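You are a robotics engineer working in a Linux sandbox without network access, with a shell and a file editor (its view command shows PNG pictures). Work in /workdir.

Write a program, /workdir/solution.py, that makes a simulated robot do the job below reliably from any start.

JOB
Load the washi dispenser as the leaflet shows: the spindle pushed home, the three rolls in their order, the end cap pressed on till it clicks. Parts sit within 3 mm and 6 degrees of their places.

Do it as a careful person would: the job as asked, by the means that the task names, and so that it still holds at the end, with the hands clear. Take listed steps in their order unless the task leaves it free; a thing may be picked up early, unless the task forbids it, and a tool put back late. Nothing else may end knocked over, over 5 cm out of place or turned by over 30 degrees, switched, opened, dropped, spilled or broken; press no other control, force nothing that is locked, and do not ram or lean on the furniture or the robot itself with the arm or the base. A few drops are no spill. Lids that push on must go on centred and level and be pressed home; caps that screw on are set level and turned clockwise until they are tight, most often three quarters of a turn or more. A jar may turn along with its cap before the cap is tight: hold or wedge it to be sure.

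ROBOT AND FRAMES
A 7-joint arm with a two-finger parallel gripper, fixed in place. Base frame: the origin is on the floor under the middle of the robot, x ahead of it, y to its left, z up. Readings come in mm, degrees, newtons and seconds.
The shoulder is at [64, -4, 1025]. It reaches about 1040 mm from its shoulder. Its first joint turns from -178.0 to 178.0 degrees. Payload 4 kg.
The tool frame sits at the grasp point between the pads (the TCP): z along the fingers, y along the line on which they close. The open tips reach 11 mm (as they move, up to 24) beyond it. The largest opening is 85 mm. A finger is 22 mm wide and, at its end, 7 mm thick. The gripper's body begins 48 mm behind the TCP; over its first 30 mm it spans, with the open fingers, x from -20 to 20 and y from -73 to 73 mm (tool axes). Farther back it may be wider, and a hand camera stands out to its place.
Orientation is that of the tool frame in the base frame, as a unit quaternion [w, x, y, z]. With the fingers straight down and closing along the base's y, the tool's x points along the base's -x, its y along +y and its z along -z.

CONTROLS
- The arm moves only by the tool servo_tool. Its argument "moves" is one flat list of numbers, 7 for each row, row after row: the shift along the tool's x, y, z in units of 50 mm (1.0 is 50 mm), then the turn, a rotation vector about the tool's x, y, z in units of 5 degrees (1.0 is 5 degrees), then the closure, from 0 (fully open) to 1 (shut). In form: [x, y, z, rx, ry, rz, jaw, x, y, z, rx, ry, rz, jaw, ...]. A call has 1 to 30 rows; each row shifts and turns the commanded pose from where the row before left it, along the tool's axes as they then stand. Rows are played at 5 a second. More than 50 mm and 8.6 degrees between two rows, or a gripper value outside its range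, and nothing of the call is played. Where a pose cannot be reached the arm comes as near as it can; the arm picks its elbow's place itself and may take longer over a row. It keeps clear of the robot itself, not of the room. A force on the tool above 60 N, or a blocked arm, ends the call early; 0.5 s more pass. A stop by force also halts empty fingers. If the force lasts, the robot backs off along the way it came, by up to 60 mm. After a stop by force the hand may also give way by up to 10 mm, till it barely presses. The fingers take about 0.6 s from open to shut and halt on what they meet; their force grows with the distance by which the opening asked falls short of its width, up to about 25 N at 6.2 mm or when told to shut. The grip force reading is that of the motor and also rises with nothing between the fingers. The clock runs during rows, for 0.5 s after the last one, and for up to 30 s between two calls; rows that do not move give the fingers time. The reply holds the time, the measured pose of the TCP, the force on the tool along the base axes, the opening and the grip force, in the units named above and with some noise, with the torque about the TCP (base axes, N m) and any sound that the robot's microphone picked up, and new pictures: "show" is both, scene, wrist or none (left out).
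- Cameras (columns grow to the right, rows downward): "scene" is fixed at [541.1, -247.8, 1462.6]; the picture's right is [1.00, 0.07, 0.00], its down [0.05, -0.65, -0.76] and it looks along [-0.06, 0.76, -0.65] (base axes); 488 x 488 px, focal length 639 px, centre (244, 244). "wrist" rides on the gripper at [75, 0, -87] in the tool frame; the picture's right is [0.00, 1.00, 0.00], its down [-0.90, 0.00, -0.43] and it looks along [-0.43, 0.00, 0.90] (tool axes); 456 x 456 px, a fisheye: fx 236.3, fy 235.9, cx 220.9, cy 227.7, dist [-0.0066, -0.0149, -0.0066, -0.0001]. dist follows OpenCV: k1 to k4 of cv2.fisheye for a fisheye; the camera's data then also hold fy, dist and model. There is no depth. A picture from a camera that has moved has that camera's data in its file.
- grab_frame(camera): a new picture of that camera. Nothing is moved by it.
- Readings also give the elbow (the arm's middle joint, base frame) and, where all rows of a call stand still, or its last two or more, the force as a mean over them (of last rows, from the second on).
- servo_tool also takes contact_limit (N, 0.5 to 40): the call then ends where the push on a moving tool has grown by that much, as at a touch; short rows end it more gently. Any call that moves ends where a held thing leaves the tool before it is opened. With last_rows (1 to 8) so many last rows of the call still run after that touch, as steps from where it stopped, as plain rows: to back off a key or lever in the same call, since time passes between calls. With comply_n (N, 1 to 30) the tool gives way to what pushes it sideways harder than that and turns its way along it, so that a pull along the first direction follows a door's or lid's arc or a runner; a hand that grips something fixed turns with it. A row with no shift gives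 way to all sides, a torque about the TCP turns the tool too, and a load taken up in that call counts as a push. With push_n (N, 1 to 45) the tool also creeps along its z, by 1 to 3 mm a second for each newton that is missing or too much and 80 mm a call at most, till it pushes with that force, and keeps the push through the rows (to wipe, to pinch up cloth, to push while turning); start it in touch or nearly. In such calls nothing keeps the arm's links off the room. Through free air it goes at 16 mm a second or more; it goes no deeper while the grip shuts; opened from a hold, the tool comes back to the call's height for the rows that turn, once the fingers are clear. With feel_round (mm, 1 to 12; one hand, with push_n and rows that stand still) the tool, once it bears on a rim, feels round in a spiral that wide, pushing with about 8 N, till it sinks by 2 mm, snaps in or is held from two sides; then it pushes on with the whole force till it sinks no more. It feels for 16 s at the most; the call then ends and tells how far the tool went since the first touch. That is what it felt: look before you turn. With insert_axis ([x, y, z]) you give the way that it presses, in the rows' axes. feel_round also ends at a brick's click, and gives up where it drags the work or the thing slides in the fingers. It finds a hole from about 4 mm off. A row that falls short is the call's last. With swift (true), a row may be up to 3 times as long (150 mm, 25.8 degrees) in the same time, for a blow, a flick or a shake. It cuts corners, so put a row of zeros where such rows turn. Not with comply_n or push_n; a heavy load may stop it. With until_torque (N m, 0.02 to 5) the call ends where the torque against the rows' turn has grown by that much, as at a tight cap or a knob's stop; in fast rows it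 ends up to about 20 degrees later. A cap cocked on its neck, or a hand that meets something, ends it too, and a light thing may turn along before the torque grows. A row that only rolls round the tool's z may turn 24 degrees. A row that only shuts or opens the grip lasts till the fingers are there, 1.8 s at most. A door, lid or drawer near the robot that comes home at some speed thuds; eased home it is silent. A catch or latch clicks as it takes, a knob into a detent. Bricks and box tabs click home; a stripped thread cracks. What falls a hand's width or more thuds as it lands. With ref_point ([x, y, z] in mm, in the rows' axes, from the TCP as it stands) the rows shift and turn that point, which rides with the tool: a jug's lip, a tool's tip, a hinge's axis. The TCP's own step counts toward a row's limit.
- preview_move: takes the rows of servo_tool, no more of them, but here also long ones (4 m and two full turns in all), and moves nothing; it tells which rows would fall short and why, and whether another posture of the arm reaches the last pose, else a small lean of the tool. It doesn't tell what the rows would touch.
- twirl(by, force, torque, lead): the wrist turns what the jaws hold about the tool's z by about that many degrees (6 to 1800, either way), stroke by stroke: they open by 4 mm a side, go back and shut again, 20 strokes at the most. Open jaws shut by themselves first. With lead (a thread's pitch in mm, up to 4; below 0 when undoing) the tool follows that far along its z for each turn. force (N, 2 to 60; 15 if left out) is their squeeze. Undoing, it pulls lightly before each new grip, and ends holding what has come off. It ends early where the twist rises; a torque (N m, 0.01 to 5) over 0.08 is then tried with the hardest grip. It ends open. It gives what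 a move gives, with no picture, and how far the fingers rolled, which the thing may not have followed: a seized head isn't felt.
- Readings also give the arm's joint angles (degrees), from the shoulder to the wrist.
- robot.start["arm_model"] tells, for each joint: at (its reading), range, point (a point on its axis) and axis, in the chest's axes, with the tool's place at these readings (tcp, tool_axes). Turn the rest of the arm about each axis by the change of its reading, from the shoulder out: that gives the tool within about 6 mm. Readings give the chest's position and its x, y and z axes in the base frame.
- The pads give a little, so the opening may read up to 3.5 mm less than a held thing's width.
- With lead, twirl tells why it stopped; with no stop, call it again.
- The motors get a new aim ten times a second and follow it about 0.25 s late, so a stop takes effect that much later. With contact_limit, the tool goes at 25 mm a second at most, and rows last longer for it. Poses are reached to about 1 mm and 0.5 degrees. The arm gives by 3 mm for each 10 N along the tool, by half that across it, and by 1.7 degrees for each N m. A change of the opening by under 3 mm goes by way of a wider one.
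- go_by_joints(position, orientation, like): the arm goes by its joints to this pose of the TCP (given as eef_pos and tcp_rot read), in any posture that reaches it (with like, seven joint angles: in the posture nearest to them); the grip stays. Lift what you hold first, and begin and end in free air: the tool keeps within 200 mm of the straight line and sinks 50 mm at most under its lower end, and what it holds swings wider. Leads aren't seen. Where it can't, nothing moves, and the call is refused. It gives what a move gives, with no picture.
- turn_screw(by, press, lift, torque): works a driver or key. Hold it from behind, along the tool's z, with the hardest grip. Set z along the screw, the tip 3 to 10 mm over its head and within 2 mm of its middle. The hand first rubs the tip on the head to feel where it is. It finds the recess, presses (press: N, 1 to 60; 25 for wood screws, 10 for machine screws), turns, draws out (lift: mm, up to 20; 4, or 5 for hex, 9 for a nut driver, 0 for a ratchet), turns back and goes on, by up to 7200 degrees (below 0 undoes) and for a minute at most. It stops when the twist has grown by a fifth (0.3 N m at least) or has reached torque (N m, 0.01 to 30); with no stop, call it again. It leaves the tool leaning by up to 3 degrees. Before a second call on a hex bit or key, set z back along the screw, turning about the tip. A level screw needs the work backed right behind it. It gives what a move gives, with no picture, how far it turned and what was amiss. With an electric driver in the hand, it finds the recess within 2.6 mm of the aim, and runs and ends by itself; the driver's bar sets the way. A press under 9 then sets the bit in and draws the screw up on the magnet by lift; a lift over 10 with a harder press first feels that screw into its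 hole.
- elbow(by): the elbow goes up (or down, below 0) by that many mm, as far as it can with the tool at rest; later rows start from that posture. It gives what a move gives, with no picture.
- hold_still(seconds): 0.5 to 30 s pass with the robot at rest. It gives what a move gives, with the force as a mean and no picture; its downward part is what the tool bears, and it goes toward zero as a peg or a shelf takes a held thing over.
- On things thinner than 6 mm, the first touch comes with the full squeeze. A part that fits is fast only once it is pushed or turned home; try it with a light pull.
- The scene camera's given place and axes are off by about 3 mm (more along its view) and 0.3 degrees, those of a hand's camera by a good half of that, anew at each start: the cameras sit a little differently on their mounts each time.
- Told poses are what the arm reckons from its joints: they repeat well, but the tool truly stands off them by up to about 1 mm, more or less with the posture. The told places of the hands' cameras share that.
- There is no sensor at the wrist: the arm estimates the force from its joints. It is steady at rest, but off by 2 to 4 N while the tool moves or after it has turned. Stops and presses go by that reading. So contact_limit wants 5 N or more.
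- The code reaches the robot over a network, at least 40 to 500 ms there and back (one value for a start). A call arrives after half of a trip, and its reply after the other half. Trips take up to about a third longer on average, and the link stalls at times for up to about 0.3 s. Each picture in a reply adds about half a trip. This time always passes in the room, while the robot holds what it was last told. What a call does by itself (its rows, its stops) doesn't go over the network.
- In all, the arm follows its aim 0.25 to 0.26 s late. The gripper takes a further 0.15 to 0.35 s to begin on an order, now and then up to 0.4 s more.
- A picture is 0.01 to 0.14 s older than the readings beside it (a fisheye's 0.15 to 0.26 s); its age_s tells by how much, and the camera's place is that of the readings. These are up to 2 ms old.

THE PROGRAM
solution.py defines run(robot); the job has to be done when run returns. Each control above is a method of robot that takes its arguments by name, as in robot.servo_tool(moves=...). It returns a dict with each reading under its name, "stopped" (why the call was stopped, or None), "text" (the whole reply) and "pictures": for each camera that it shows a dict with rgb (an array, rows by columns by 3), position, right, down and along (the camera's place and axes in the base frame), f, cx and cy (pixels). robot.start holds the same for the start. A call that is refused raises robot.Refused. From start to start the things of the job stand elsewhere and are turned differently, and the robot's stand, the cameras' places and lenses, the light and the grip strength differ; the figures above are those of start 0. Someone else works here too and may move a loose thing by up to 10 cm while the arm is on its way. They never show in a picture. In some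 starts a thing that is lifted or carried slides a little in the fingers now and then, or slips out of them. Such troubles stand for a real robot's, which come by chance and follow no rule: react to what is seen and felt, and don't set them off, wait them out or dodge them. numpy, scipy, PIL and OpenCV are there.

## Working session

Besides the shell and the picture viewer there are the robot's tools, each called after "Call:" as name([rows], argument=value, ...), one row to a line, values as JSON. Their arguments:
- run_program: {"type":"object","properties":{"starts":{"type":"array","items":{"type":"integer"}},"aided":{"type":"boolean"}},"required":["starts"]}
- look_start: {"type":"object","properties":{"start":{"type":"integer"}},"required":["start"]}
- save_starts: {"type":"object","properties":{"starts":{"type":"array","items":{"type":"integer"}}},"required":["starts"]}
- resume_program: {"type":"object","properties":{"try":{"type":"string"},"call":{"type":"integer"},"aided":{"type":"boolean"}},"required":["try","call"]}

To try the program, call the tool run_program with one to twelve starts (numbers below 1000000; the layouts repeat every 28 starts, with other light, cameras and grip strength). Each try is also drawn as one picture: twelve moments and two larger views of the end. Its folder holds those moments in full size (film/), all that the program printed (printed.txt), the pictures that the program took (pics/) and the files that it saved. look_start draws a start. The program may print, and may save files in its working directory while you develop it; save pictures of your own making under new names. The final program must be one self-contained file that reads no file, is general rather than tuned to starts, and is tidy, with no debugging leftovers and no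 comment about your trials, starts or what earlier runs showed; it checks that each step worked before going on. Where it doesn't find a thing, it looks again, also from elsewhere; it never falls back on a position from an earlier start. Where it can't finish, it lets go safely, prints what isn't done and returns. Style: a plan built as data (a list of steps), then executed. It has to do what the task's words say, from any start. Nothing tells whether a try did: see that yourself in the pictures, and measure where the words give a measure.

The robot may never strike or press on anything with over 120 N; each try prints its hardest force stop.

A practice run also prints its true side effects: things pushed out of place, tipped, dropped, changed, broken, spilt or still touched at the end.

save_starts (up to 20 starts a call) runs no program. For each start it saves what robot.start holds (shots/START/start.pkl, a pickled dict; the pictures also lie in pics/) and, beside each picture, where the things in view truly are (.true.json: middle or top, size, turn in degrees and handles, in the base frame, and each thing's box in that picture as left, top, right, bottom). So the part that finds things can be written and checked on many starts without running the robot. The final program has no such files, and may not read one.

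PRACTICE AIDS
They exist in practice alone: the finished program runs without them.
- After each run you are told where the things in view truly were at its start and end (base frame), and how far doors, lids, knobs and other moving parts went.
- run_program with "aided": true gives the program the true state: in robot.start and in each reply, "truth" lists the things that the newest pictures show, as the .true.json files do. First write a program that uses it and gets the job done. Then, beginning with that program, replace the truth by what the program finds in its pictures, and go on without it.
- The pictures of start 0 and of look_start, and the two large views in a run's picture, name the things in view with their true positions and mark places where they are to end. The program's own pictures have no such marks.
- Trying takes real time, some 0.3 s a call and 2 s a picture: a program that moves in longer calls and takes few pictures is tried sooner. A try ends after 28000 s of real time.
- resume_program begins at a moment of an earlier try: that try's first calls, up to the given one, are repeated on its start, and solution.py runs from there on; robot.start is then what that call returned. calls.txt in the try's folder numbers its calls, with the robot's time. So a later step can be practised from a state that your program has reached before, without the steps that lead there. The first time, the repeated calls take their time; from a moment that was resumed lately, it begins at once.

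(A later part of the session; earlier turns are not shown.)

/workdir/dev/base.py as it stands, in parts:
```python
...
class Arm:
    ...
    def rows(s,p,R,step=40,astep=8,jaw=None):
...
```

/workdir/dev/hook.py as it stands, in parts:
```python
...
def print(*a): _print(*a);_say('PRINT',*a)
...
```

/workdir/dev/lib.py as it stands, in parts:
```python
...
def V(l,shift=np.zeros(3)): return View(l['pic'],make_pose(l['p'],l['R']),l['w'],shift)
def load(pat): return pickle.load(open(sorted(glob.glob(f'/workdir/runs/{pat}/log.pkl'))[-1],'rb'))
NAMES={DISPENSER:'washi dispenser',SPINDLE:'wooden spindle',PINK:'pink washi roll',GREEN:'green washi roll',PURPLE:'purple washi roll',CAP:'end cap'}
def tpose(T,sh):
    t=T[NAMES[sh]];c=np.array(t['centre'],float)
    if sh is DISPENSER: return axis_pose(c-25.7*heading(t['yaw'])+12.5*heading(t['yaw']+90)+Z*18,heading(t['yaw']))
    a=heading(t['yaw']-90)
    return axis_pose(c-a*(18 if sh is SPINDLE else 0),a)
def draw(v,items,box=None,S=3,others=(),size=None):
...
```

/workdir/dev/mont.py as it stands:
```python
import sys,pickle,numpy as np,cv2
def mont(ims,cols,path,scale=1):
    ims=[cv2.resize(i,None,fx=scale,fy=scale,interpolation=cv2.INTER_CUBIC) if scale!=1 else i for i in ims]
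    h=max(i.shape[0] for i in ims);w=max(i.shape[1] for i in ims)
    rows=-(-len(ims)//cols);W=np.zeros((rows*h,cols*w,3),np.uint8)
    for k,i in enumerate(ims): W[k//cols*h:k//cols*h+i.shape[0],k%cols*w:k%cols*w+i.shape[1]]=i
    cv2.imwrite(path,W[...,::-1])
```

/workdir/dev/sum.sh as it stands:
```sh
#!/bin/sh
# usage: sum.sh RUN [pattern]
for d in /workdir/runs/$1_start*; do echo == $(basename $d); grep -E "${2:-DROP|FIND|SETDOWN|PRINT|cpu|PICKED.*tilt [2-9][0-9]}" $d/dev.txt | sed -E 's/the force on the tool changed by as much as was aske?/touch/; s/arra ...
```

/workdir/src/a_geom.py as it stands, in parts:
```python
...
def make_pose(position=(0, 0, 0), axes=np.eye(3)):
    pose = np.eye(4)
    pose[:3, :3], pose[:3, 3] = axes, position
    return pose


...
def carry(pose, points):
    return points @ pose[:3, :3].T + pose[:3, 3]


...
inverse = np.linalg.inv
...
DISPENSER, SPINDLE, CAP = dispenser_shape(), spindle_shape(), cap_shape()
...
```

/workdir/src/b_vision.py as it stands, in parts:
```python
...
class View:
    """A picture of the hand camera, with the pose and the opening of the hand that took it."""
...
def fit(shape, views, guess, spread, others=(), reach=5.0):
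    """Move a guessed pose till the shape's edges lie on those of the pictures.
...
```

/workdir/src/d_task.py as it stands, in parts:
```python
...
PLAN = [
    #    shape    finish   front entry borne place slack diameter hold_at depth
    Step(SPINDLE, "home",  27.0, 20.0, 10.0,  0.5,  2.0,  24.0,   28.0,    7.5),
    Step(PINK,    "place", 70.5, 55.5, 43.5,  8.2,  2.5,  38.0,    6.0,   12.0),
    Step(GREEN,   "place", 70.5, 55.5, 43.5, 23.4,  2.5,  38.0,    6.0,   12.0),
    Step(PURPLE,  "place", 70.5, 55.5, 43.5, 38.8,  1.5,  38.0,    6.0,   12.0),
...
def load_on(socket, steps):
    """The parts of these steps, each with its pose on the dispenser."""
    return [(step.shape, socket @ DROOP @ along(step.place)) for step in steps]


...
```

Call:
run_program(starts=[10,14,15,16], aided=true)

```text
start 10: the program ran to its end; ended at 662 s after 336 calls; force stops 0; side effects: none; picture: runs/019_start10/film.png
truly, at the start (base frame, mm): washi dispenser middle [505.0, 293.0, 780.0], turned 82.0 degrees; wooden spindle middle [675.0, 41.0, 760.0], turned 57.0 degrees; pink washi roll middle [638.0, 235.0, 767.0], turned -128.0 degrees; green washi roll middle [615.0, 168.0, 767.0], turned 46.0 degrees; purple washi roll middle [576.0, 206.0, 767.0], turned 46.0 degrees; end cap middle [680.0, 200.0, 767.0], turned 51.0 degrees; roll rest middle [596.0, 188.0, 745.0], turned -44.0 degrees; spindle rest middle [680.0, 38.0, 745.0], turned -33.0 degrees; roll rest middle [659.0, 217.0, 745.0], turned -38.0 degrees
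truly, at the end (base frame, mm): washi dispenser middle [505.0, 292.0, 780.0], turned 82.0 degrees; pink washi roll middle [491.0, 278.0, 797.0], turned -10.0 degrees; green washi roll middle [493.0, 293.0, 796.0], turned -5.0 degrees; purple washi roll middle [495.0, 308.0, 795.0], turned -6.0 degrees; end cap middle [497.0, 324.0, 796.0], turned 175.0 degrees; roll rest middle [596.0, 188.0, 745.0], turned -44.0 degrees; leaflet middle [645.0, 454.0, 883.0], turned -47.0 degrees; roll rest middle [659.0, 217.0, 745.0], turned -38.0 degrees; purple bead middle [292.0, 496.0, 757.0], turned -45.0 degrees; knurled end knob middle [332.0, 535.0, 758.0], turned -135.0 degrees; gold spacer middle [259.0, 528.0, 754.0], turned -45.0 degrees; bead board middle [279.0, 548.0, 748.0], turned -45.0 degrees; green bead middle [299.0, 568.0, 757.0], turned -45.0 degrees; spindle rest middle [680.0, 38.0, 745.0], turned -33.0 degrees; heart bead middle [227.0, 561.0, 760.0], turned -45.0 degrees
spindle: the arm did not get there (dev drop)
pink roll: the arm did not get there (dev drop)
green roll: the arm did not get there (dev drop)
purple roll: the arm did not get there (dev drop)
end cap: the arm did not get there (out of reach)
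The dispenser is loaded.

start 14: the program ran to its end; ended at 813 s after 372 calls; force stops 0; side effects: none; picture: runs/019_start14/film.png
truly, at the start (base frame, mm): washi dispenser middle [512.0, 471.0, 780.0], turned 150.0 degrees; wooden spindle middle [728.0, 153.0, 760.0], turned 83.0 degrees; pink washi roll middle [636.0, 445.0, 767.0], turned -128.0 degrees; green washi roll middle [677.0, 279.0, 767.0], turned 47.0 degrees; purple washi roll middle [637.0, 316.0, 767.0], turned 47.0 degrees; end cap middle [679.0, 410.0, 767.0], turned 52.0 degrees
truly, at the end (base frame, mm): washi dispenser middle [514.0, 471.0, 780.0], turned 152.0 degrees; wooden spindle middle [513.0, 457.0, 797.0], turned -101.0 degrees; pink washi roll middle [522.0, 452.0, 797.0], turned 63.0 degrees; green washi roll middle [570.0, 420.0, 747.0], turned 81.0 degrees; purple washi roll middle [638.0, 317.0, 767.0], turned -132.0 degrees; end cap middle [680.0, 411.0, 767.0], turned -127.0 degrees; roll rest middle [657.0, 427.0, 745.0], turned -38.0 degrees; roll rest middle [657.0, 298.0, 745.0], turned -43.0 degrees; leaflet middle [683.0, 597.0, 883.0], turned -45.0 degrees; spindle rest middle [734.0, 153.0, 745.0], turned -7.0 degrees; knurled end knob middle [367.0, 641.0, 758.0], turned -135.0 degrees; purple bead middle [327.0, 602.0, 757.0], turned -45.0 degrees; green bead middle [334.0, 674.0, 757.0], turned -45.0 degrees; gold spacer middle [295.0, 634.0, 754.0], turned -45.0 degrees; bead board middle [315.0, 654.0, 748.0], turned -45.0 degrees
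spindle: the arm did not get there (dev drop)
pink roll: the arm did not get there (dev drop)
pink roll: it is 2.7 mm off its place
green roll: the arm did not get there (dev drop)
green roll: the arm did not get there (out of reach)
green roll: it could not be made out clearly
green roll: it could not be made out clearly
green roll: it could not be made out clearly
green roll: it could not be made out clearly
green roll: it could not be made out clearly
green roll: it could not be made out clearly
Not loaded: green roll, purple roll, end cap

start 15: the program ran to its end; ended at 239 s after 101 calls; force stops 0; side effects: wd spindle on the floor; picture: runs/019_start15/film.png
truly, at the start (base frame, mm): washi dispenser middle [435.0, 496.0, 780.0], turned -168.0 degrees; wooden spindle middle [647.0, 161.0, 760.0], turned 34.0 degrees; pink washi roll middle [586.0, 418.0, 767.0], turned -144.0 degrees; green washi roll middle [534.0, 305.0, 767.0], turned 21.0 degrees; purple washi roll middle [515.0, 357.0, 767.0], turned 21.0 degrees; end cap middle [616.0, 373.0, 767.0], turned 35.0 degrees; purple bead middle [292.0, 566.0, 757.0], turned -45.0 degrees; gold spacer middle [260.0, 599.0, 754.0], turned -45.0 degrees; knurled end knob middle [332.0, 606.0, 758.0], turned -135.0 degrees; bead board middle [279.0, 619.0, 748.0], turned -45.0 degrees; heart bead middle [227.0, 631.0, 760.0], turned -45.0 degrees; roll rest middle [526.0, 331.0, 745.0], turned -69.0 degrees; green bead middle [299.0, 639.0, 757.0], turned -45.0 degrees; gold spacer middle [267.0, 671.0, 754.0], turned -45.0 degrees; roll rest middle [601.0, 395.0, 745.0], turned -54.0 degrees; leaflet middle [650.0, 529.0, 883.0], turned -42.0 degrees
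truly, at the end (base frame, mm): washi dispenser middle [435.0, 496.0, 780.0], turned -168.0 degrees; pink washi roll middle [586.0, 418.0, 767.0], turned -144.0 degrees; green washi roll middle [534.0, 305.0, 767.0], turned 21.0 degrees; purple washi roll middle [515.0, 357.0, 767.0], turned 21.0 degrees; end cap middle [616.0, 373.0, 767.0], turned 35.0 degrees; spindle rest middle [652.0, 156.0, 745.0], turned -56.0 degrees; roll rest middle [526.0, 331.0, 745.0], turned -69.0 degrees; roll rest middle [601.0, 395.0, 745.0], turned -54.0 degrees; leaflet middle [650.0, 529.0, 883.0], turned -42.0 degrees
spindle: the arm did not get there (dev drop)
spindle: the fingers met something on the way down
spindle: the fingers met something on the way down
spindle: the fingers met something on the way down
spindle: the fingers met something on the way down
spindle: the fingers met something on the way down
spindle: the fingers met something on the way down
spindle: the fingers met something on the way down
Not loaded: spindle, pink roll, green roll, purple roll, end cap

start 16: the program ran to its end; ended at 1037 s after 342 calls; force stops 0; side effects: none; picture: runs/019_start16/film.png
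truly, at the start (base frame, mm): washi dispenser middle [399.0, 429.0, 780.0], turned 1.0 degrees; wooden spindle middle [617.0, 97.0, 760.0], turned 75.0 degrees; pink washi roll middle [577.0, 314.0, 767.0], turned -122.0 degrees; green washi roll middle [560.0, 212.0, 767.0], turned 34.0 degrees; purple washi roll middle [529.0, 258.0, 767.0], turned 34.0 degrees; end cap middle [623.0, 284.0, 767.0], turned 58.0 degrees; roll rest middle [546.0, 236.0, 745.0], turned -56.0 degrees; roll rest middle [600.0, 299.0, 745.0], turned -32.0 degrees; spindle rest middle [623.0, 96.0, 745.0], turned -15.0 degrees; leaflet middle [619.0, 483.0, 883.0], turned -50.0 degrees
truly, at the end (base frame, mm): washi dispenser middle [418.0, 337.0, 780.0], turned 9.0 degrees; wooden spindle middle [409.0, 349.0, 797.0], turned -74.0 degrees; pink washi roll middle [541.0, 330.0, 747.0], turned 170.0 degrees; green washi roll middle [560.0, 212.0, 767.0], turned 34.0 degrees; purple washi roll middle [529.0, 258.0, 767.0], turned 34.0 degrees; end cap middle [624.0, 285.0, 767.0], turned -122.0 degrees; roll rest middle [600.0, 299.0, 745.0], turned -32.0 degrees; roll rest middle [546.0, 236.0, 745.0], turned -56.0 degrees; leaflet middle [619.0, 483.0, 883.0], turned -50.0 degrees; spindle rest middle [622.0, 96.0, 745.0], turned -15.0 degrees; knurled end knob middle [296.0, 571.0, 758.0], turned -135.0 degrees; purple bead middle [257.0, 531.0, 757.0], turned -45.0 degrees
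spindle: the arm did not get there (dev drop)
spindle: it would not go in
pink roll: the arm did not get there (dev drop)
pink roll: it could not be made out clearly
pink roll: it could not be made out clearly
pink roll: it could not be made out clearly
pink roll: it could not be made out clearly
pink roll: it could not be made out clearly
pink roll: it could not be made out clearly
pink roll: it could not be made out clearly
Not loaded: pink roll, green roll, purple roll, end cap
```

```bash
cd /workdir; dev/sum.sh 019
```

```text
== 019_start10
 52.1 DROP spindle 14 23 [589.4 207.9 875. ]
 57.9 PRINT spindle: the arm did not get there (dev drop)
 88.8 FIND spindle (([605. , 220.5, 759.2]), ([-0.7, 0.7, -0. ])) true [594.0, 234.0, 755.0]
161.4 DROP pink roll 13 15 [488.7 333.4 875. ]
170.0 PRINT pink roll: the arm did not get there (dev drop)
201.8 FIND pink roll (([454.4, 522.6, 760.7]), ([ 1. , 0.2, -0. ])) true [454.0, 523.0, 759.0]
278.6 DROP green roll 12 15 [476. 321.4 875. ]
287.1 PRINT green roll: the arm did not get there (dev drop)
318.5 FIND green roll (([388.2, 483. , 760.5]), ([ 1. , 0.2, -0. ])) true [388.0, 483.0, 759.0]
421.1 PICKED purple roll sense +1 tilt 50 pred [ 59. 63. 138.] w 37.6 q [-36. 72. -55. 85. 2. 44. 95.]
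437.9 SETDOWN [413.9 382.7 800.3] tilt 39 q [ 36. 74. -14. 36. -2. 107. -25.]
452.0 DROP purple roll 13 16 [476.4 321. 875. ]
460.5 PRINT purple roll: the arm did not get there (dev drop)
494.2 FIND purple roll (([389.6, 385.1, 748.1]), ([0., 0., 1.])) true [389.0, 386.0, 747.0]
518.7 PICKED purple roll sense +1 tilt 50 pred [ 68. 56. -153.] w 38.0 q [ 94. 53. 20. 106. 56. 43. -145.]
535.2 SETDOWN [439.8 450.8 800.2] tilt 40 q [ 26. 73. -24. 44. -11. 88. -56.]
600.3 DROP end cap 2 24 [687.2 195.6 875. ]
603.1 PRINT end cap: the arm did not get there (out of reach)
615.4 SETDOWN [401.6 466.3 813. ] tilt 0 q [ 46. 50. -15. 75. 14. 56. -23.]
662.1 PRINT The dispenser is loaded.
662.1 cpu 92 [([ 0.9, -0.3, -1. ]), ([ 9.9, -0.6, -1. ]), ([25. , -0.5, -2. ]), ([40.2, -0.4, -3. ]), ([56.3, -0.1, -2. ])]
== 019_start14
 62.9 DROP spindle 8 30 [731.8 206.9 875. ]
 70.3 PRINT spindle: the arm did not get there (dev drop)
101.7 FIND spindle (([687.6, 231. , 752.5]), ([ 0.9, -0.5, -0. ])) true [705.0, 223.0, 752.0]
224.9 FIND pink roll (([636.1, 444.9, 766.6]), ([-0.8, 0.6, 0. ])) true [636.0, 445.0, 767.0]
246.4 DROP pink roll 5 9 [542.7 463.5 875. ]
253.5 PRINT pink roll: the arm did not get there (dev drop)
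284.4 FIND pink roll (([619.6, 521.4, 760.3]), ([-0.7, 0.7, 0. ])) true [620.0, 522.0, 759.0]
306.1 PICKED pink roll sense +1 tilt 20 pred [ 1. 44. 93.] w 37.5 q [ 48. 60. 13. 56. -17. 45. 102.]
343.8 PRINT pink roll: it is 2.7 mm off its place
385.1 DROP green roll 5 14 [630.3 323.4 875. ]
392.1 PRINT green roll: the arm did not get there (dev drop)
396.4 PRINT green roll: the arm did not get there (out of reach)
423.2 FIND green roll (([569.5, 419. , 758.4]), ([ 0.1, -0.2, 1. ])) true [569.0, 420.0, 747.0]
499.3 FIND green roll (([569.1, 420.4, 747.3]), ([-0. , -0.1, 1. ])) true [569.0, 420.0, 747.0]
564.1 FIND green roll (([570.5, 419.7, 747.6]), ([ 0. , -0.1, 1. ])) true [570.0, 420.0, 747.0]
589.8 PRINT green roll: it could not be made out clearly
652.2 PRINT green roll: it could not be made out clearly
695.5 PRINT green roll: it could not be made out clearly
740.2 PRINT green roll: it could not be made out clearly
784.0 PRINT green roll: it could not be made out clearly
811.2 PRINT green roll: it could not be made out clearly
812.5 PRINT Not loaded: green roll, purple roll, end cap
812.5 cpu 131 [([ 2. , 0.3, -1. ]), ([ 9.7, 0.5, -1. ]), ([-47.7, 6.2, -51. ]), ([-156.1, 65.3, -31. ]), ([-149. , -37.5, -31. ])]
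== 019_start15
 52.0 DROP spindle 3 23 [653.6 151.7 875. ]
 58.7 PRINT spindle: the arm did not get there (dev drop)
 94.1 FIND spindle (([665.3, 152.2, 752.5]), ([-0.6, 0.8, -0. ])) true [841.0, 405.0, 12.0]
141.4 FIND spindle (([794.8, 39.4, 758.8]), ([ 0.7, -0.7, -0. ])) true [841.0, 405.0, 12.0]
186.5 PRINT spindle: the fingers met something on the way down
194.9 PRINT spindle: the fingers met something on the way down
203.3 PRINT spindle: the fingers met something on the way down
212.0 PRINT spindle: the fingers met something on the way down
220.6 PRINT spindle: the fingers met something on the way down
229.0 PRINT spindle: the fingers met something on the way down
237.6 PRINT spindle: the fingers met something on the way down
239.3 PRINT Not loaded: spindle, pink roll, green roll, purple roll, end cap
239.3 cpu 67 [([-370.5, 160.9, -786. ]), ([-105.8, 95.2, -31. ]), ([-31.4, 194.9, -31. ]), ([-23.7, 140.1, -31. ]), ([-125.8, 145.4, -31. ])]
== 019_start16
 55.2 DROP spindle 6 15 [578.1 164.3 875. ]
 62.0 PRINT spindle: the arm did not get there (dev drop)
 95.8 FIND spindle (([551.3, 138.6, 753. ]), ([ 1., -0., -0.])) true [569.0, 138.0, 752.0]
216.2 PRINT spindle: it would not go in
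226.7 SETDOWN [399. 474.9 814.5] tilt 1 q [ 54. 49. -1. 74. 1. 56. -15.]
285.8 DROP pink roll 5 9 [537.5 330.3 875. ]
293.1 PRINT pink roll: the arm did not get there (dev drop)
328.3 FIND pink roll (([540.9, 329.7, 747.8]), ([-0., 0., 1.])) true [541.0, 330.0, 747.0]
432.9 PRINT pink roll: it could not be made out clearly
533.3 PRINT pink roll: it could not be made out clearly
633.8 PRINT pink roll: it could not be made out clearly
734.5 PRINT pink roll: it could not be made out clearly
834.7 PRINT pink roll: it could not be made out clearly
934.8 PRINT pink roll: it could not be made out clearly
1035.5 PRINT pink roll: it could not be made out clearly
1037.1 PRINT Not loaded: pink roll, green roll, purple roll, end cap
1037.1 cpu 83 [([ 0.7, 0.8, -1. ]), ([146.1, -38.7, -51. ]), ([ 146.4, -158.2, -31. ]), ([ 123. , -107.9, -31. ]), ([221. , -96.1, -31. ])]
```

```bash
cd /workdir; awk '$1>=325 && $1<=400' runs/019_start16/dev.txt | cut -c1-120; echo; awk '$1>=105 && $1<=217' runs/019_start16/dev.txt | grep -v "dispenser 4" | cut -c1-120|head -40; echo; awk '$1>=423 && $1<=600' runs/019_start14/dev.txt | grep -E "measure|search green" | cut -c1-120 | head -30
```

```text
328.3 #45 search end cap 0.73[624 285 768] 0.73[624 285 768] 0.73[624 285 768]
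328.3 #45 search purple roll 0.65[529 258 767] 0.65[529 258 767] 0.65[529 258 767]
328.3 #45 search pink roll 0.80[541 330 748] 0.80[541 330 748] 0.80[541 330 748]
328.3 #45 search green roll 0.60[560 212 767] 0.60[560 212 767] 0.59[560 212 767]
328.3 FIND pink roll (array([540.9, 329.7, 747.8]), array([-0.,  0.,  1.])) true [541.0, 330.0, 747.0]
345.0 #46 measure pink roll 1 [542.  331.3 752.8] yaw 97.9 moved 5.3 sup 0.99 rate 0.93 col 1.00
357.5 #47 measure pink roll 1 [540.3 329.9 751.4] yaw -98.5 moved 2.5 sup 1.00 rate 0.92 col 1.00
370.1 #48 measure pink roll 1 [542.  331.4 752.4] yaw 93.5 moved 2.5 sup 1.00 rate 0.93 col 1.00
382.6 #49 measure pink roll 1 [540.1 330.  751. ] yaw -89.3 moved 2.8 sup 1.00 rate 0.92 col 1.00
395.2 #50 measure pink roll 1 [542.  331.3 752. ] yaw 89.4 moved 2.5 sup 1.00 rate 0.93 col 1.00

111.0 #17 measure spindle 1 [552.1 139.5 752.9] yaw -1.8 moved 1.2 sup 0.78 rate 0.70 col 0.99
114.1 #18 measure spindle 1 [553.  139.4 753.7] yaw -1.9 moved 1.2 sup 0.79 rate 0.68 col 0.98
121.0 PICKED spindle sense +1 tilt 8 pred [11. 45. -5.] w 24.0 q [ 13.  44.   6.  89. -16.  46.   0.]
125.4 #19 inhand spindle [-28.3  -1.2  20.5] pitch 0.4 sup 0.85 w 24.0
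125.4 #19 dispenser_stays dispenser 1 [390.4 347.6 798. ] yaw 8.0 moved 1.7 sup 0.89 rate 0.48 col 0.68
131.2 #20 inhand spindle [-28.   -1.3  19.9] pitch 0.4 sup 0.84 w 24.0
131.2 #20 dispenser_stays dispenser 1 [390.5 347.3 797.8] yaw 8.0 moved 1.4 sup 0.93 rate 0.67 col 0.83
138.2    stop: stopped in row 7: the force on the tool changed by as much as was aske  [0.  0.9 0.4]
139.8    stop: stopped in row 3: the force on the tool changed by as much as was aske  [-0.6  1.9  0.9]
139.8   slid to 15.0: [18.8  0.5  0.5]
143.7 #21 inhand spindle [-28.2  -1.1  20.1] pitch 0.2 sup 0.88 w 24.0
143.7 #21 dispenser_stays dispenser 1 [390.4 347.5 797.8] yaw 8.2 moved 1.0 sup 0.88 rate 0.50 col 0.72
149.6 #22 inhand spindle [-28.1  -0.9  19.6] pitch 0.3 sup 0.84 w 24.0
149.6 #22 dispenser_stays dispenser 1 [390.3 347.2 797.8] yaw 7.9 moved 0.9 sup 0.90 rate 0.53 col 0.73
157.4    stop: stopped in row 6: the force on the tool changed by as much as was aske  [2.7 3.4 0.2]
159.1    stop: stopped in row 3: the force on the tool changed by as much as was aske  [ 0.6 -0.1  2.5]
159.1   slid to 15.0: [19.2 -0.1  0. ]
163.0 #23 inhand spindle [-28.1  -1.1  20.3] pitch 0.2 sup 0.85 w 24.0
163.0 #23 dispenser_stays dispenser 1 [390.6 347.5 797.9] yaw 8.0 moved 1.1 sup 0.87 rate 0.48 col 0.69
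168.9 #24 inhand spindle [-28.   -1.5  19.7] pitch 0.4 sup 0.84 w 24.0
168.9 #24 dispenser_stays dispenser 1 [390.3 347.4 797.8] yaw 8.1 moved 1.0 sup 0.90 rate 0.56 col 0.73
177.2    stop: stopped in row 7: the force on the tool changed by as much as was aske  [0.3 1.2 0.4]
178.6    stop: stopped in row 3: the force on the tool changed by as much as was aske  [ 0.9 -0.4 -1.1]
178.6   slid to 15.0: [19.4  0.2  1. ]
182.3 #25 inhand spindle [-28.2  -1.2  20.4] pitch 0.4 sup 0.83 w 24.0
182.3 #25 dispenser_stays dispenser 1 [390.5 347.6 797.7] yaw 8.0 moved 1.2 sup 0.89 rate 0.50 col 0.70
188.2 #26 inhand spindle [-27.9  -1.3  19.6] pitch 0.4 sup 0.82 w 24.0
188.2 #26 dispenser_stays dispenser 1 [390.3 347.1 797.7] yaw 8.0 moved 0.9 sup 0.91 rate 0.63 col 0.81
196.0    stop: stopped in row 7: the force on the tool changed by as much as was aske  [ 3.3 -2.8  0.9]
197.6    stop: stopped in row 3: the force on the tool changed by as much as was aske  [-1.   2.2 -0.3]
197.6   slid to 15.0: [19.1  0.7  1. ]
201.3 #27 inhand spindle [-27.9  -1.3  20.2] pitch 0.2 sup 0.84 w 24.0
201.3 #27 dispenser_stays dispenser 1 [390.6 347.6 797.7] yaw 8.1 moved 1.1 sup 0.87 rate 0.54 col 0.74
207.1 #28 inhand spindle [-27.8  -1.5  19.9] pitch 0.5 sup 0.81 w 24.0
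207.1 #28 dispenser_stays dispenser 1 [390.4 347.5 797.6] yaw 7.9 moved 1.1 sup 0.84 rate 0.48 col 0.71
213.7    stop: stopped in row 6: the force on the tool changed by as much as was aske  [1.4 2.3 1.1]
215.2    stop: stopped in row 4: the force on the tool changed by as much as was aske  [-1.  -0.3 -0.4]
215.2   slid to 15.0: [20.1 -0.3  0.6]
216.2 PRINT spindle: it would not go in

423.2 #66 search green roll 0.28[569 419 758] 0.16[575 422 755] 0.16[575 422 749]
437.7 #67 measure green roll 1 [568.3 420.4 751.2] yaw -7.6 moved 7.5 sup 0.91 rate 0.77 col 0.82
441.4 #68 measure green roll 1 [568.2 420.7 750.7] yaw -36.3 moved 0.6 sup 0.75 rate 0.49 col 0.59
441.4 #68 measure green roll 1 [569.2 419.6 750.4] yaw 136.1 moved 1.4 sup 0.82 rate 0.62 col 0.78
445.0 #69 measure green roll 1 [567.3 420.6 750.3] yaw -23.0 moved 0.9 sup 0.52 rate 0.24 col 0.36
445.0 #69 measure green roll 1 [568.2 419.3 750.6] yaw 129.9 moved 1.4 sup 0.63 rate 0.42 col 0.63
445.0 #69 search green roll 0.24[567 421 751] 0.23[568 420 750] 0.17[567 421 756]
445.0 #69 measure green roll 1 [567.5 420.7 750.2] yaw -60.6 moved 0.5 sup 0.51 rate 0.25 col 0.37
445.0 #69 measure green roll 1 [568.2 419.3 750.6] yaw 130.0 moved 1.6 sup 0.63 rate 0.42 col 0.63
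445.0 #69 measure green roll 1 [567.6 420.7 750.1] yaw -76.0 moved 0.5 sup 0.50 rate 0.25 col 0.37
445.0 #69 measure green roll 1 [568.2 419.3 750.6] yaw 129.7 moved 1.5 sup 0.64 rate 0.42 col 0.63
473.4 #75 search green roll 0.31[568 421 749] 0.31[568 421 749] 0.20[565 421 760]
499.3 #81 search green roll 0.54[569 420 747] 0.54[569 420 747] 0.50[570 419 756]
508.5 #82 measure green roll 1 [568.5 420.5 750.2] yaw -127.2 moved 3.0 sup 0.77 rate 0.50 col 0.59
511.4 #83 measure green roll 1 [567.8 420.6 750. ] yaw 97.2 moved 0.7 sup 0.18 rate 0.16 col 0.25
511.4 #83 measure green roll 1 [568.2 419.4 751. ] yaw 121.8 moved 1.2 sup 0.48 rate 0.28 col 0.48
511.4 #83 search green roll 0.16[569 420 748] 0.14[580 411 758] 0.12[576 413 766]
538.0 #89 search green roll 0.31[569 420 750] 0.31[569 420 750] 0.23[567 421 758]
564.1 #95 search green roll 0.55[571 420 748] 0.54[571 420 748] 0.54[570 420 750]
573.8 #96 measure green roll 1 [569.7 420.  750.3] yaw 62.4 moved 2.9 sup 0.74 rate 0.49 col 0.57
573.8 #96 measure green roll 1 [570.7 418.6 749.3] yaw 121.5 moved 2.1 sup 0.82 rate 0.62 col 0.76
586.9 #97 measure green roll 1 [569.3 420.  750.2] yaw -76.4 moved 0.4 sup 0.98 rate 0.83 col 1.00
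589.8 #98 measure green roll 1 [570.2 419.6 749.2] yaw -66.5 moved 1.4 sup 0.91 rate 0.77 col 0.96
592.2 #99 measure green roll 1 [569.7 421.  747.7] yaw -79.1 moved 2.1 sup 0.90 rate 0.81 col 1.00
```

```bash
cd /workdir; grep -E "table|measure dispenser" runs/019_start16/dev.txt | cut -c1-120 | head -24; cd dev; python - <<'E'
from lib import *
L=load('019_start16')
for i in (10,11,19,20,22,24,26,28):
    l=L[i];T=l['truth'];d=T['washi dispenser'];s=T['wooden spindle'];tool=make_pose(l['p'],l['R'])
    H=tpose(T,DISPENSER);S=tpose(T,SPINDLE)
    print(i,d['centre'],d['yaw'],s['centre'],s['yaw'],'sock',H[:3,3],'rel',carry(inverse(H),S[:3,3]),'inhand true',carry(inverse(tool),S[:3,3]),'est',l['in_hand'] is not None and l['in_hand'][:3,3])
E
```

```text
 15.4 table 45.0 460 732 -505 [-0.4  0.1 -0.8]
 32.8 #4 measure dispenser 1 [365.3 445.1 797.4] yaw 7.2 moved 8.5 sup 0.16 rate 0.00 col 0.48
 32.8 #4 measure dispenser 1 [391.1 345.3 797.1] yaw 7.8 moved 0.0 sup 0.89 rate 0.67 col 0.87
 36.9 #5 measure dispenser 1 [391.3 346.  797.6] yaw 7.9 moved 0.9 sup 0.96 rate 0.73 col 0.90
 40.1 #6 measure dispenser 2 [391.2 346.2 797.9] yaw 8.0 moved 0.4 sup 0.90 rate 0.71 col 0.88
 70.2 #9 measure dispenser 1 [391.3 345.9 797.7] yaw 8.0 moved 0.3 sup 0.91 rate 0.71 col 0.88
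 73.4 #10 measure dispenser 2 [391.2 346.1 798. ] yaw 8.1 moved 0.4 sup 0.87 rate 0.71 col 0.88
131.2 #20 measure dispenser 4 [390.8 346.6 797.5] yaw 8.5 moved 0.8 sup 0.64 rate 0.65 col 0.83
149.6 #22 measure dispenser 4 [390.8 346.5 797.8] yaw 8.5 moved 0.3 sup 0.63 rate 0.62 col 0.80
168.9 #24 measure dispenser 4 [390.8 346.5 797.5] yaw 8.6 moved 0.2 sup 0.62 rate 0.63 col 0.81
188.2 #26 measure dispenser 4 [390.8 346.5 797.6] yaw 8.5 moved 0.1 sup 0.63 rate 0.65 col 0.83
207.1 #28 measure dispenser 4 [390.8 346.6 797.4] yaw 8.6 moved 0.2 sup 0.62 rate 0.60 col 0.79
245.4 #31 measure dispenser 4 [390.8 346.6 797.5] yaw 8.5 moved 0.0 sup 0.62 rate 0.64 col 0.82
266.1 #34 measure dispenser 1 [390.7 347.3 797.8] yaw 8.4 moved 0.9 sup 0.86 rate 0.66 col 0.81
269.3 #35 measure dispenser 2 [390.8 347.6 798.3] yaw 8.4 moved 0.6 sup 0.85 rate 0.65 col 0.82
301.4 #38 measure dispenser 1 [390.8 347.3 798.1] yaw 8.4 moved 0.4 sup 0.88 rate 0.66 col 0.81
304.6 #39 measure dispenser 2 [390.8 347.5 798.4] yaw 8.4 moved 0.4 sup 0.85 rate 0.66 col 0.82
10 [418.0, 337.0, 780.0] 8.0 [569.0, 138.0, 752.0] -91.0 sock [390.81 345.8  798.  ] rel [ 165.31 -233.39  -46.  ] inhand true [ -82.92 -158.05  123.17] est [28.    0.   17.05]
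11 [418.0, 337.0, 780.0] 8.0 [569.0, 138.0, 752.0] -91.0 sock [390.81 345.8  798.  ] rel [ 165.31 -233.39  -46.  ] inhand true [-537.85  -55.42  176.1 ] est [28.    0.   17.05]
19 [418.0, 337.0, 780.0] 8.0 [435.0, 353.0, 848.0] -82.0 sock [390.81 345.8  798.  ] rel [62.76  0.98 50.  ] inhand true [ 7.18  0.11 21.  ] est [-28.    -0.    18.72]
20 [418.0, 337.0, 780.0] 8.0 [436.0, 353.0, 798.0] -82.0 sock [390.81 345.8  798.  ] rel [63.75  0.84 -0.  ] inhand true [ 7.79 -0.44 20.56] est [-28.35  -1.16  20.47]
22 [418.0, 337.0, 780.0] 8.0 [436.0, 351.0, 796.0] -81.0 sock [390.81 345.8  798.  ] rel [63.47 -0.83 -2.  ] inhand true [ 7.91  0.23 20.65] est [-28.16  -1.14  20.14]
24 [418.0, 337.0, 780.0] 8.0 [435.0, 352.0, 798.0] -81.0 sock [390.81 345.8  798.  ] rel [62.62  0.3  -0.  ] inhand true [ 7.59 -0.18 20.18] est [-28.1   -1.12  20.29]
26 [418.0, 337.0, 780.0] 8.0 [435.0, 353.0, 798.0] -80.0 sock [390.81 345.8  798.  ] rel [62.75  1.61 -0.  ] inhand true [ 7.72 -0.49 20.52] est [-28.2   -1.21  20.4 ]
28 [418.0, 337.0, 780.0] 8.0 [435.0, 351.0, 796.0] -81.0 sock [390.81 345.8  798.  ] rel [62.48 -0.69 -2.  ] inhand true [ 7.68 -0.65 20.92] est [-27.94  -1.35  20.22]
```

```bash
cd /workdir/dev; cat > t22.py <<'E'
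from lib import *
SH={s.name:s for s in NAMES};rows=[]
for f in sorted(glob.glob('/workdir/runs/01[6-9]*/log.pkl')):
    L=pickle.load(open(f,'rb'));out=[];done=set()
    for i,l in enumerate(L):
        if l['tag']=='line_up' and L[i-1]['tag']=='line_up' and l['held'] not in done and i+1<len(L) and L[i+1]['held']==l['held']:
            done.add(l['held']);sh=SH[l['held']]
            ov=[k for k in range(i) if L[k]['tag']=='view_dispenser'][-2:]
            O=[V(L[k],l['shift']) for k in ov];ih=L[i+1]['in_hand'];C=[V(L[k],l['shift']) for k in (i-1,i)]
            for v in C: v.covers.append((sh,v.tool@ih))
            g=l['poses']['dispenser'];oth=load_on(g,PLAN[:l['n']]);tool=C[1].tool
            po,_=fit(DISPENSER,O,g,(5,5,1.5,.01,.01,5),oth);pc,sc=fit(DISPENSER,C,g,(5,5,.3,.01,.01,5),oth)
            ph,s=fit(C[1].hand,[View(l['pic'],tool,l['w'],l['shift'])],tool,(.01,3,.01,.01,.01,.01),[(sh,tool@ih)],reach=4)
            flip=np.sign(O[0].tool[:3,1]@tool[:3,1]);tip=np.array([-19. if sh is SPINDLE else 0,0,0]);e=X*(0 if sh is SPINDLE else 46)
            r=(carry(ih,tip)[1],carry(inverse(tool),ph[:3,3])[1],(carry(pc,e)-carry(po,e))@tool[:3,1],flip,sh is SPINDLE,sh is CAP);rows.append(r)
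            out.append('%s %4.1f %4.1f %4.1f %+d'%(sh.name[:2],*r[:4]))
    print(f[14:26],' | '.join(out))
R=np.array(rows,float)
for fl in (1,-1):
    m=R[:,3]==fl;print(fl,m.sum(),R[m,:3].mean(0),R[m,:3].std(0));print(np.corrcoef(R[m,:3].T))
E
python t22.py
```

```text
016_start13/ sp  0.5  1.0 -0.2 +1 | pi  0.0 -0.7 -0.2 +1 | gr  0.2 -0.4  0.0 +1 | pu  0.4 -0.4 -0.4 +1 | en  0.6  1.0  0.4 -1
016_start3/l sp  0.7  0.0  0.4 -1 | pi  0.3 -0.4  0.0 +1 | gr  0.2 -0.5 -0.1 +1 | pu  0.3 -0.4  0.0 +1 | en -0.0  0.6  0.2 -1
016_start6/l sp -0.4  0.2 -0.0 +1 | pi  0.1  0.3  0.1 +1 | gr  0.3  0.8  0.5 +1 | pu -0.0  0.2  0.1 +1 | en -0.2 -0.1  0.2 +1
016_start7/l sp -0.3 -0.6  0.2 +1 | pi  0.2  0.6  0.2 +1 | gr  0.8  1.6  0.7 -1 | pu  0.8  1.5  0.4 +1 | en -0.0  0.5  0.1 -1
017_start10/ 
017_start8/l 
017_start9/l sp -1.1 -0.3 -1.4 -1 | pi -1.2 -1.7  0.1 +1
018_start10/ sp -0.3 -0.9  0.2 +1
018_start11/ sp  0.2  0.2 -0.2 +1 | pi  0.0 -0.0 -0.2 +1 | gr  0.2 -0.1 -0.1 +1 | pu  1.0  1.5 -0.1 +1 | en  1.1  1.3 -0.2 +1
018_start12/ sp -0.5 -1.3 -1.2 -1 | pi -0.9 -1.1  0.6 +1 | gr -0.7 -0.9  0.5 +1 | pu -0.8 -1.0  0.5 +1 | en  0.0 -0.0 -1.9 -1
019_start10/ sp -0.9 -1.2 -0.1 +1 | pi -0.2 -0.7  0.3 +1 | gr -0.5 -1.2  0.2 +1 | pu -1.0 -1.8 -2.0 -1 | en -0.4 -0.9 -1.9 -1
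019_start14/ sp  0.5  1.1  0.9 -1 | pi  0.2  0.0 -0.2 +1
019_start15/ 
019_start16/ sp -1.4 -0.1 -1.5 -1
1 29 [-0.01 -0.17  0.08] [0.54 0.83 0.27]
[[ 1.    0.85 -0.43]
 [ 0.85  1.   -0.2 ]
 [-0.43 -0.2   1.  ]]
-1 12 [-0.15  0.03 -0.61] [0.71 0.98 1.08]
[[1.   0.69 0.8 ]
 [0.69 1.   0.83]
 [0.8  0.83 1.  ]]
```

```bash
cd /workdir; awk '$1>=141 && $1<=190' runs/019_start15/dev.txt | grep -E "measure|stop" | cut -c1-120; cd dev; python - <<'E'
from lib import *
L=load('019_start15');ims=[]
idx=[i for i,l in enumerate(L) if l['tag']=='pick' and l['t']>141][:6];print(idx)
for i in [idx[0],idx[3],len(L)-1]:
    l=L[i];v=V(l,l['shift']);ims.append(draw(v,[(SPINDLE,l['poses']['spindle'])],box=[0,0,456,456],S=1))
mont(ims,3,'/workdir/v/a.png')
E
```

```text
154.8 #24 measure spindle 1 [795.1  34.7 752.2] yaw -42.8 moved 8.1 sup 0.16 rate 0.04 col 0.03
154.8 #24 measure spindle 1 [793.6  35.7 760.8] yaw -44.5 moved 4.4 sup 0.17 rate 0.06 col 0.05
154.8 #24 measure spindle 1 [644.3 121.2 752.7] yaw 34.0 moved 0.8 sup 0.65 rate 0.50 col 0.84
154.8 #24 measure spindle 1 [640.2 127.3 736.7] yaw 38.0 moved 16.8 sup 0.64 rate 0.51 col 0.91
164.6 #25 measure spindle 1 [645.5 124.7 754.2] yaw 34.0 moved 4.1 sup 0.29 rate 0.20 col 0.69
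164.6 #25 measure spindle 1 [644.3 123.3 744.8] yaw 32.0 moved 8.2 sup 0.38 rate 0.30 col 0.78
164.6 #25 measure spindle 1 [642.4 163.3 740. ] yaw -54.8 moved 7.4 sup 0.68 rate 0.46 col 1.00
164.6 #25 measure spindle 1 [642.3 163.4 740. ] yaw -55.2 moved 7.5 sup 0.68 rate 0.45 col 1.00
175.1 #26 measure spindle 1 [645.4 167.9 726.5] yaw -55.3 moved 14.6 sup 0.71 rate 0.47 col 1.00
175.1 #26 measure spindle 1 [645.7 167.7 723.3] yaw -55.4 moved 17.6 sup 0.71 rate 0.49 col 1.00
180.2 #27 measure spindle 1 [645.7 166.8 733.4] yaw -55.2 moved 6.9 sup 0.59 rate 0.48 col 1.00
180.2 #27 measure spindle 1 [645.4 167.3 731.9] yaw -55.1 moved 5.4 sup 0.49 rate 0.51 col 1.00
185.5    stop: stopped in row 8: the force on the tool changed by as much as was aske  [-1.6 -0.7  1.5]
188.8 #28 measure spindle 1 [645.6 167.3 734.2] yaw -55.2 moved 1.0 sup 0.63 rate 0.50 col 1.00
188.8 #28 measure spindle 1 [645.6 167.3 734.3] yaw -55.2 moved 1.1 sup 0.63 rate 0.50 col 1.00
[24, 25, 26, 27, 28, 29]
```

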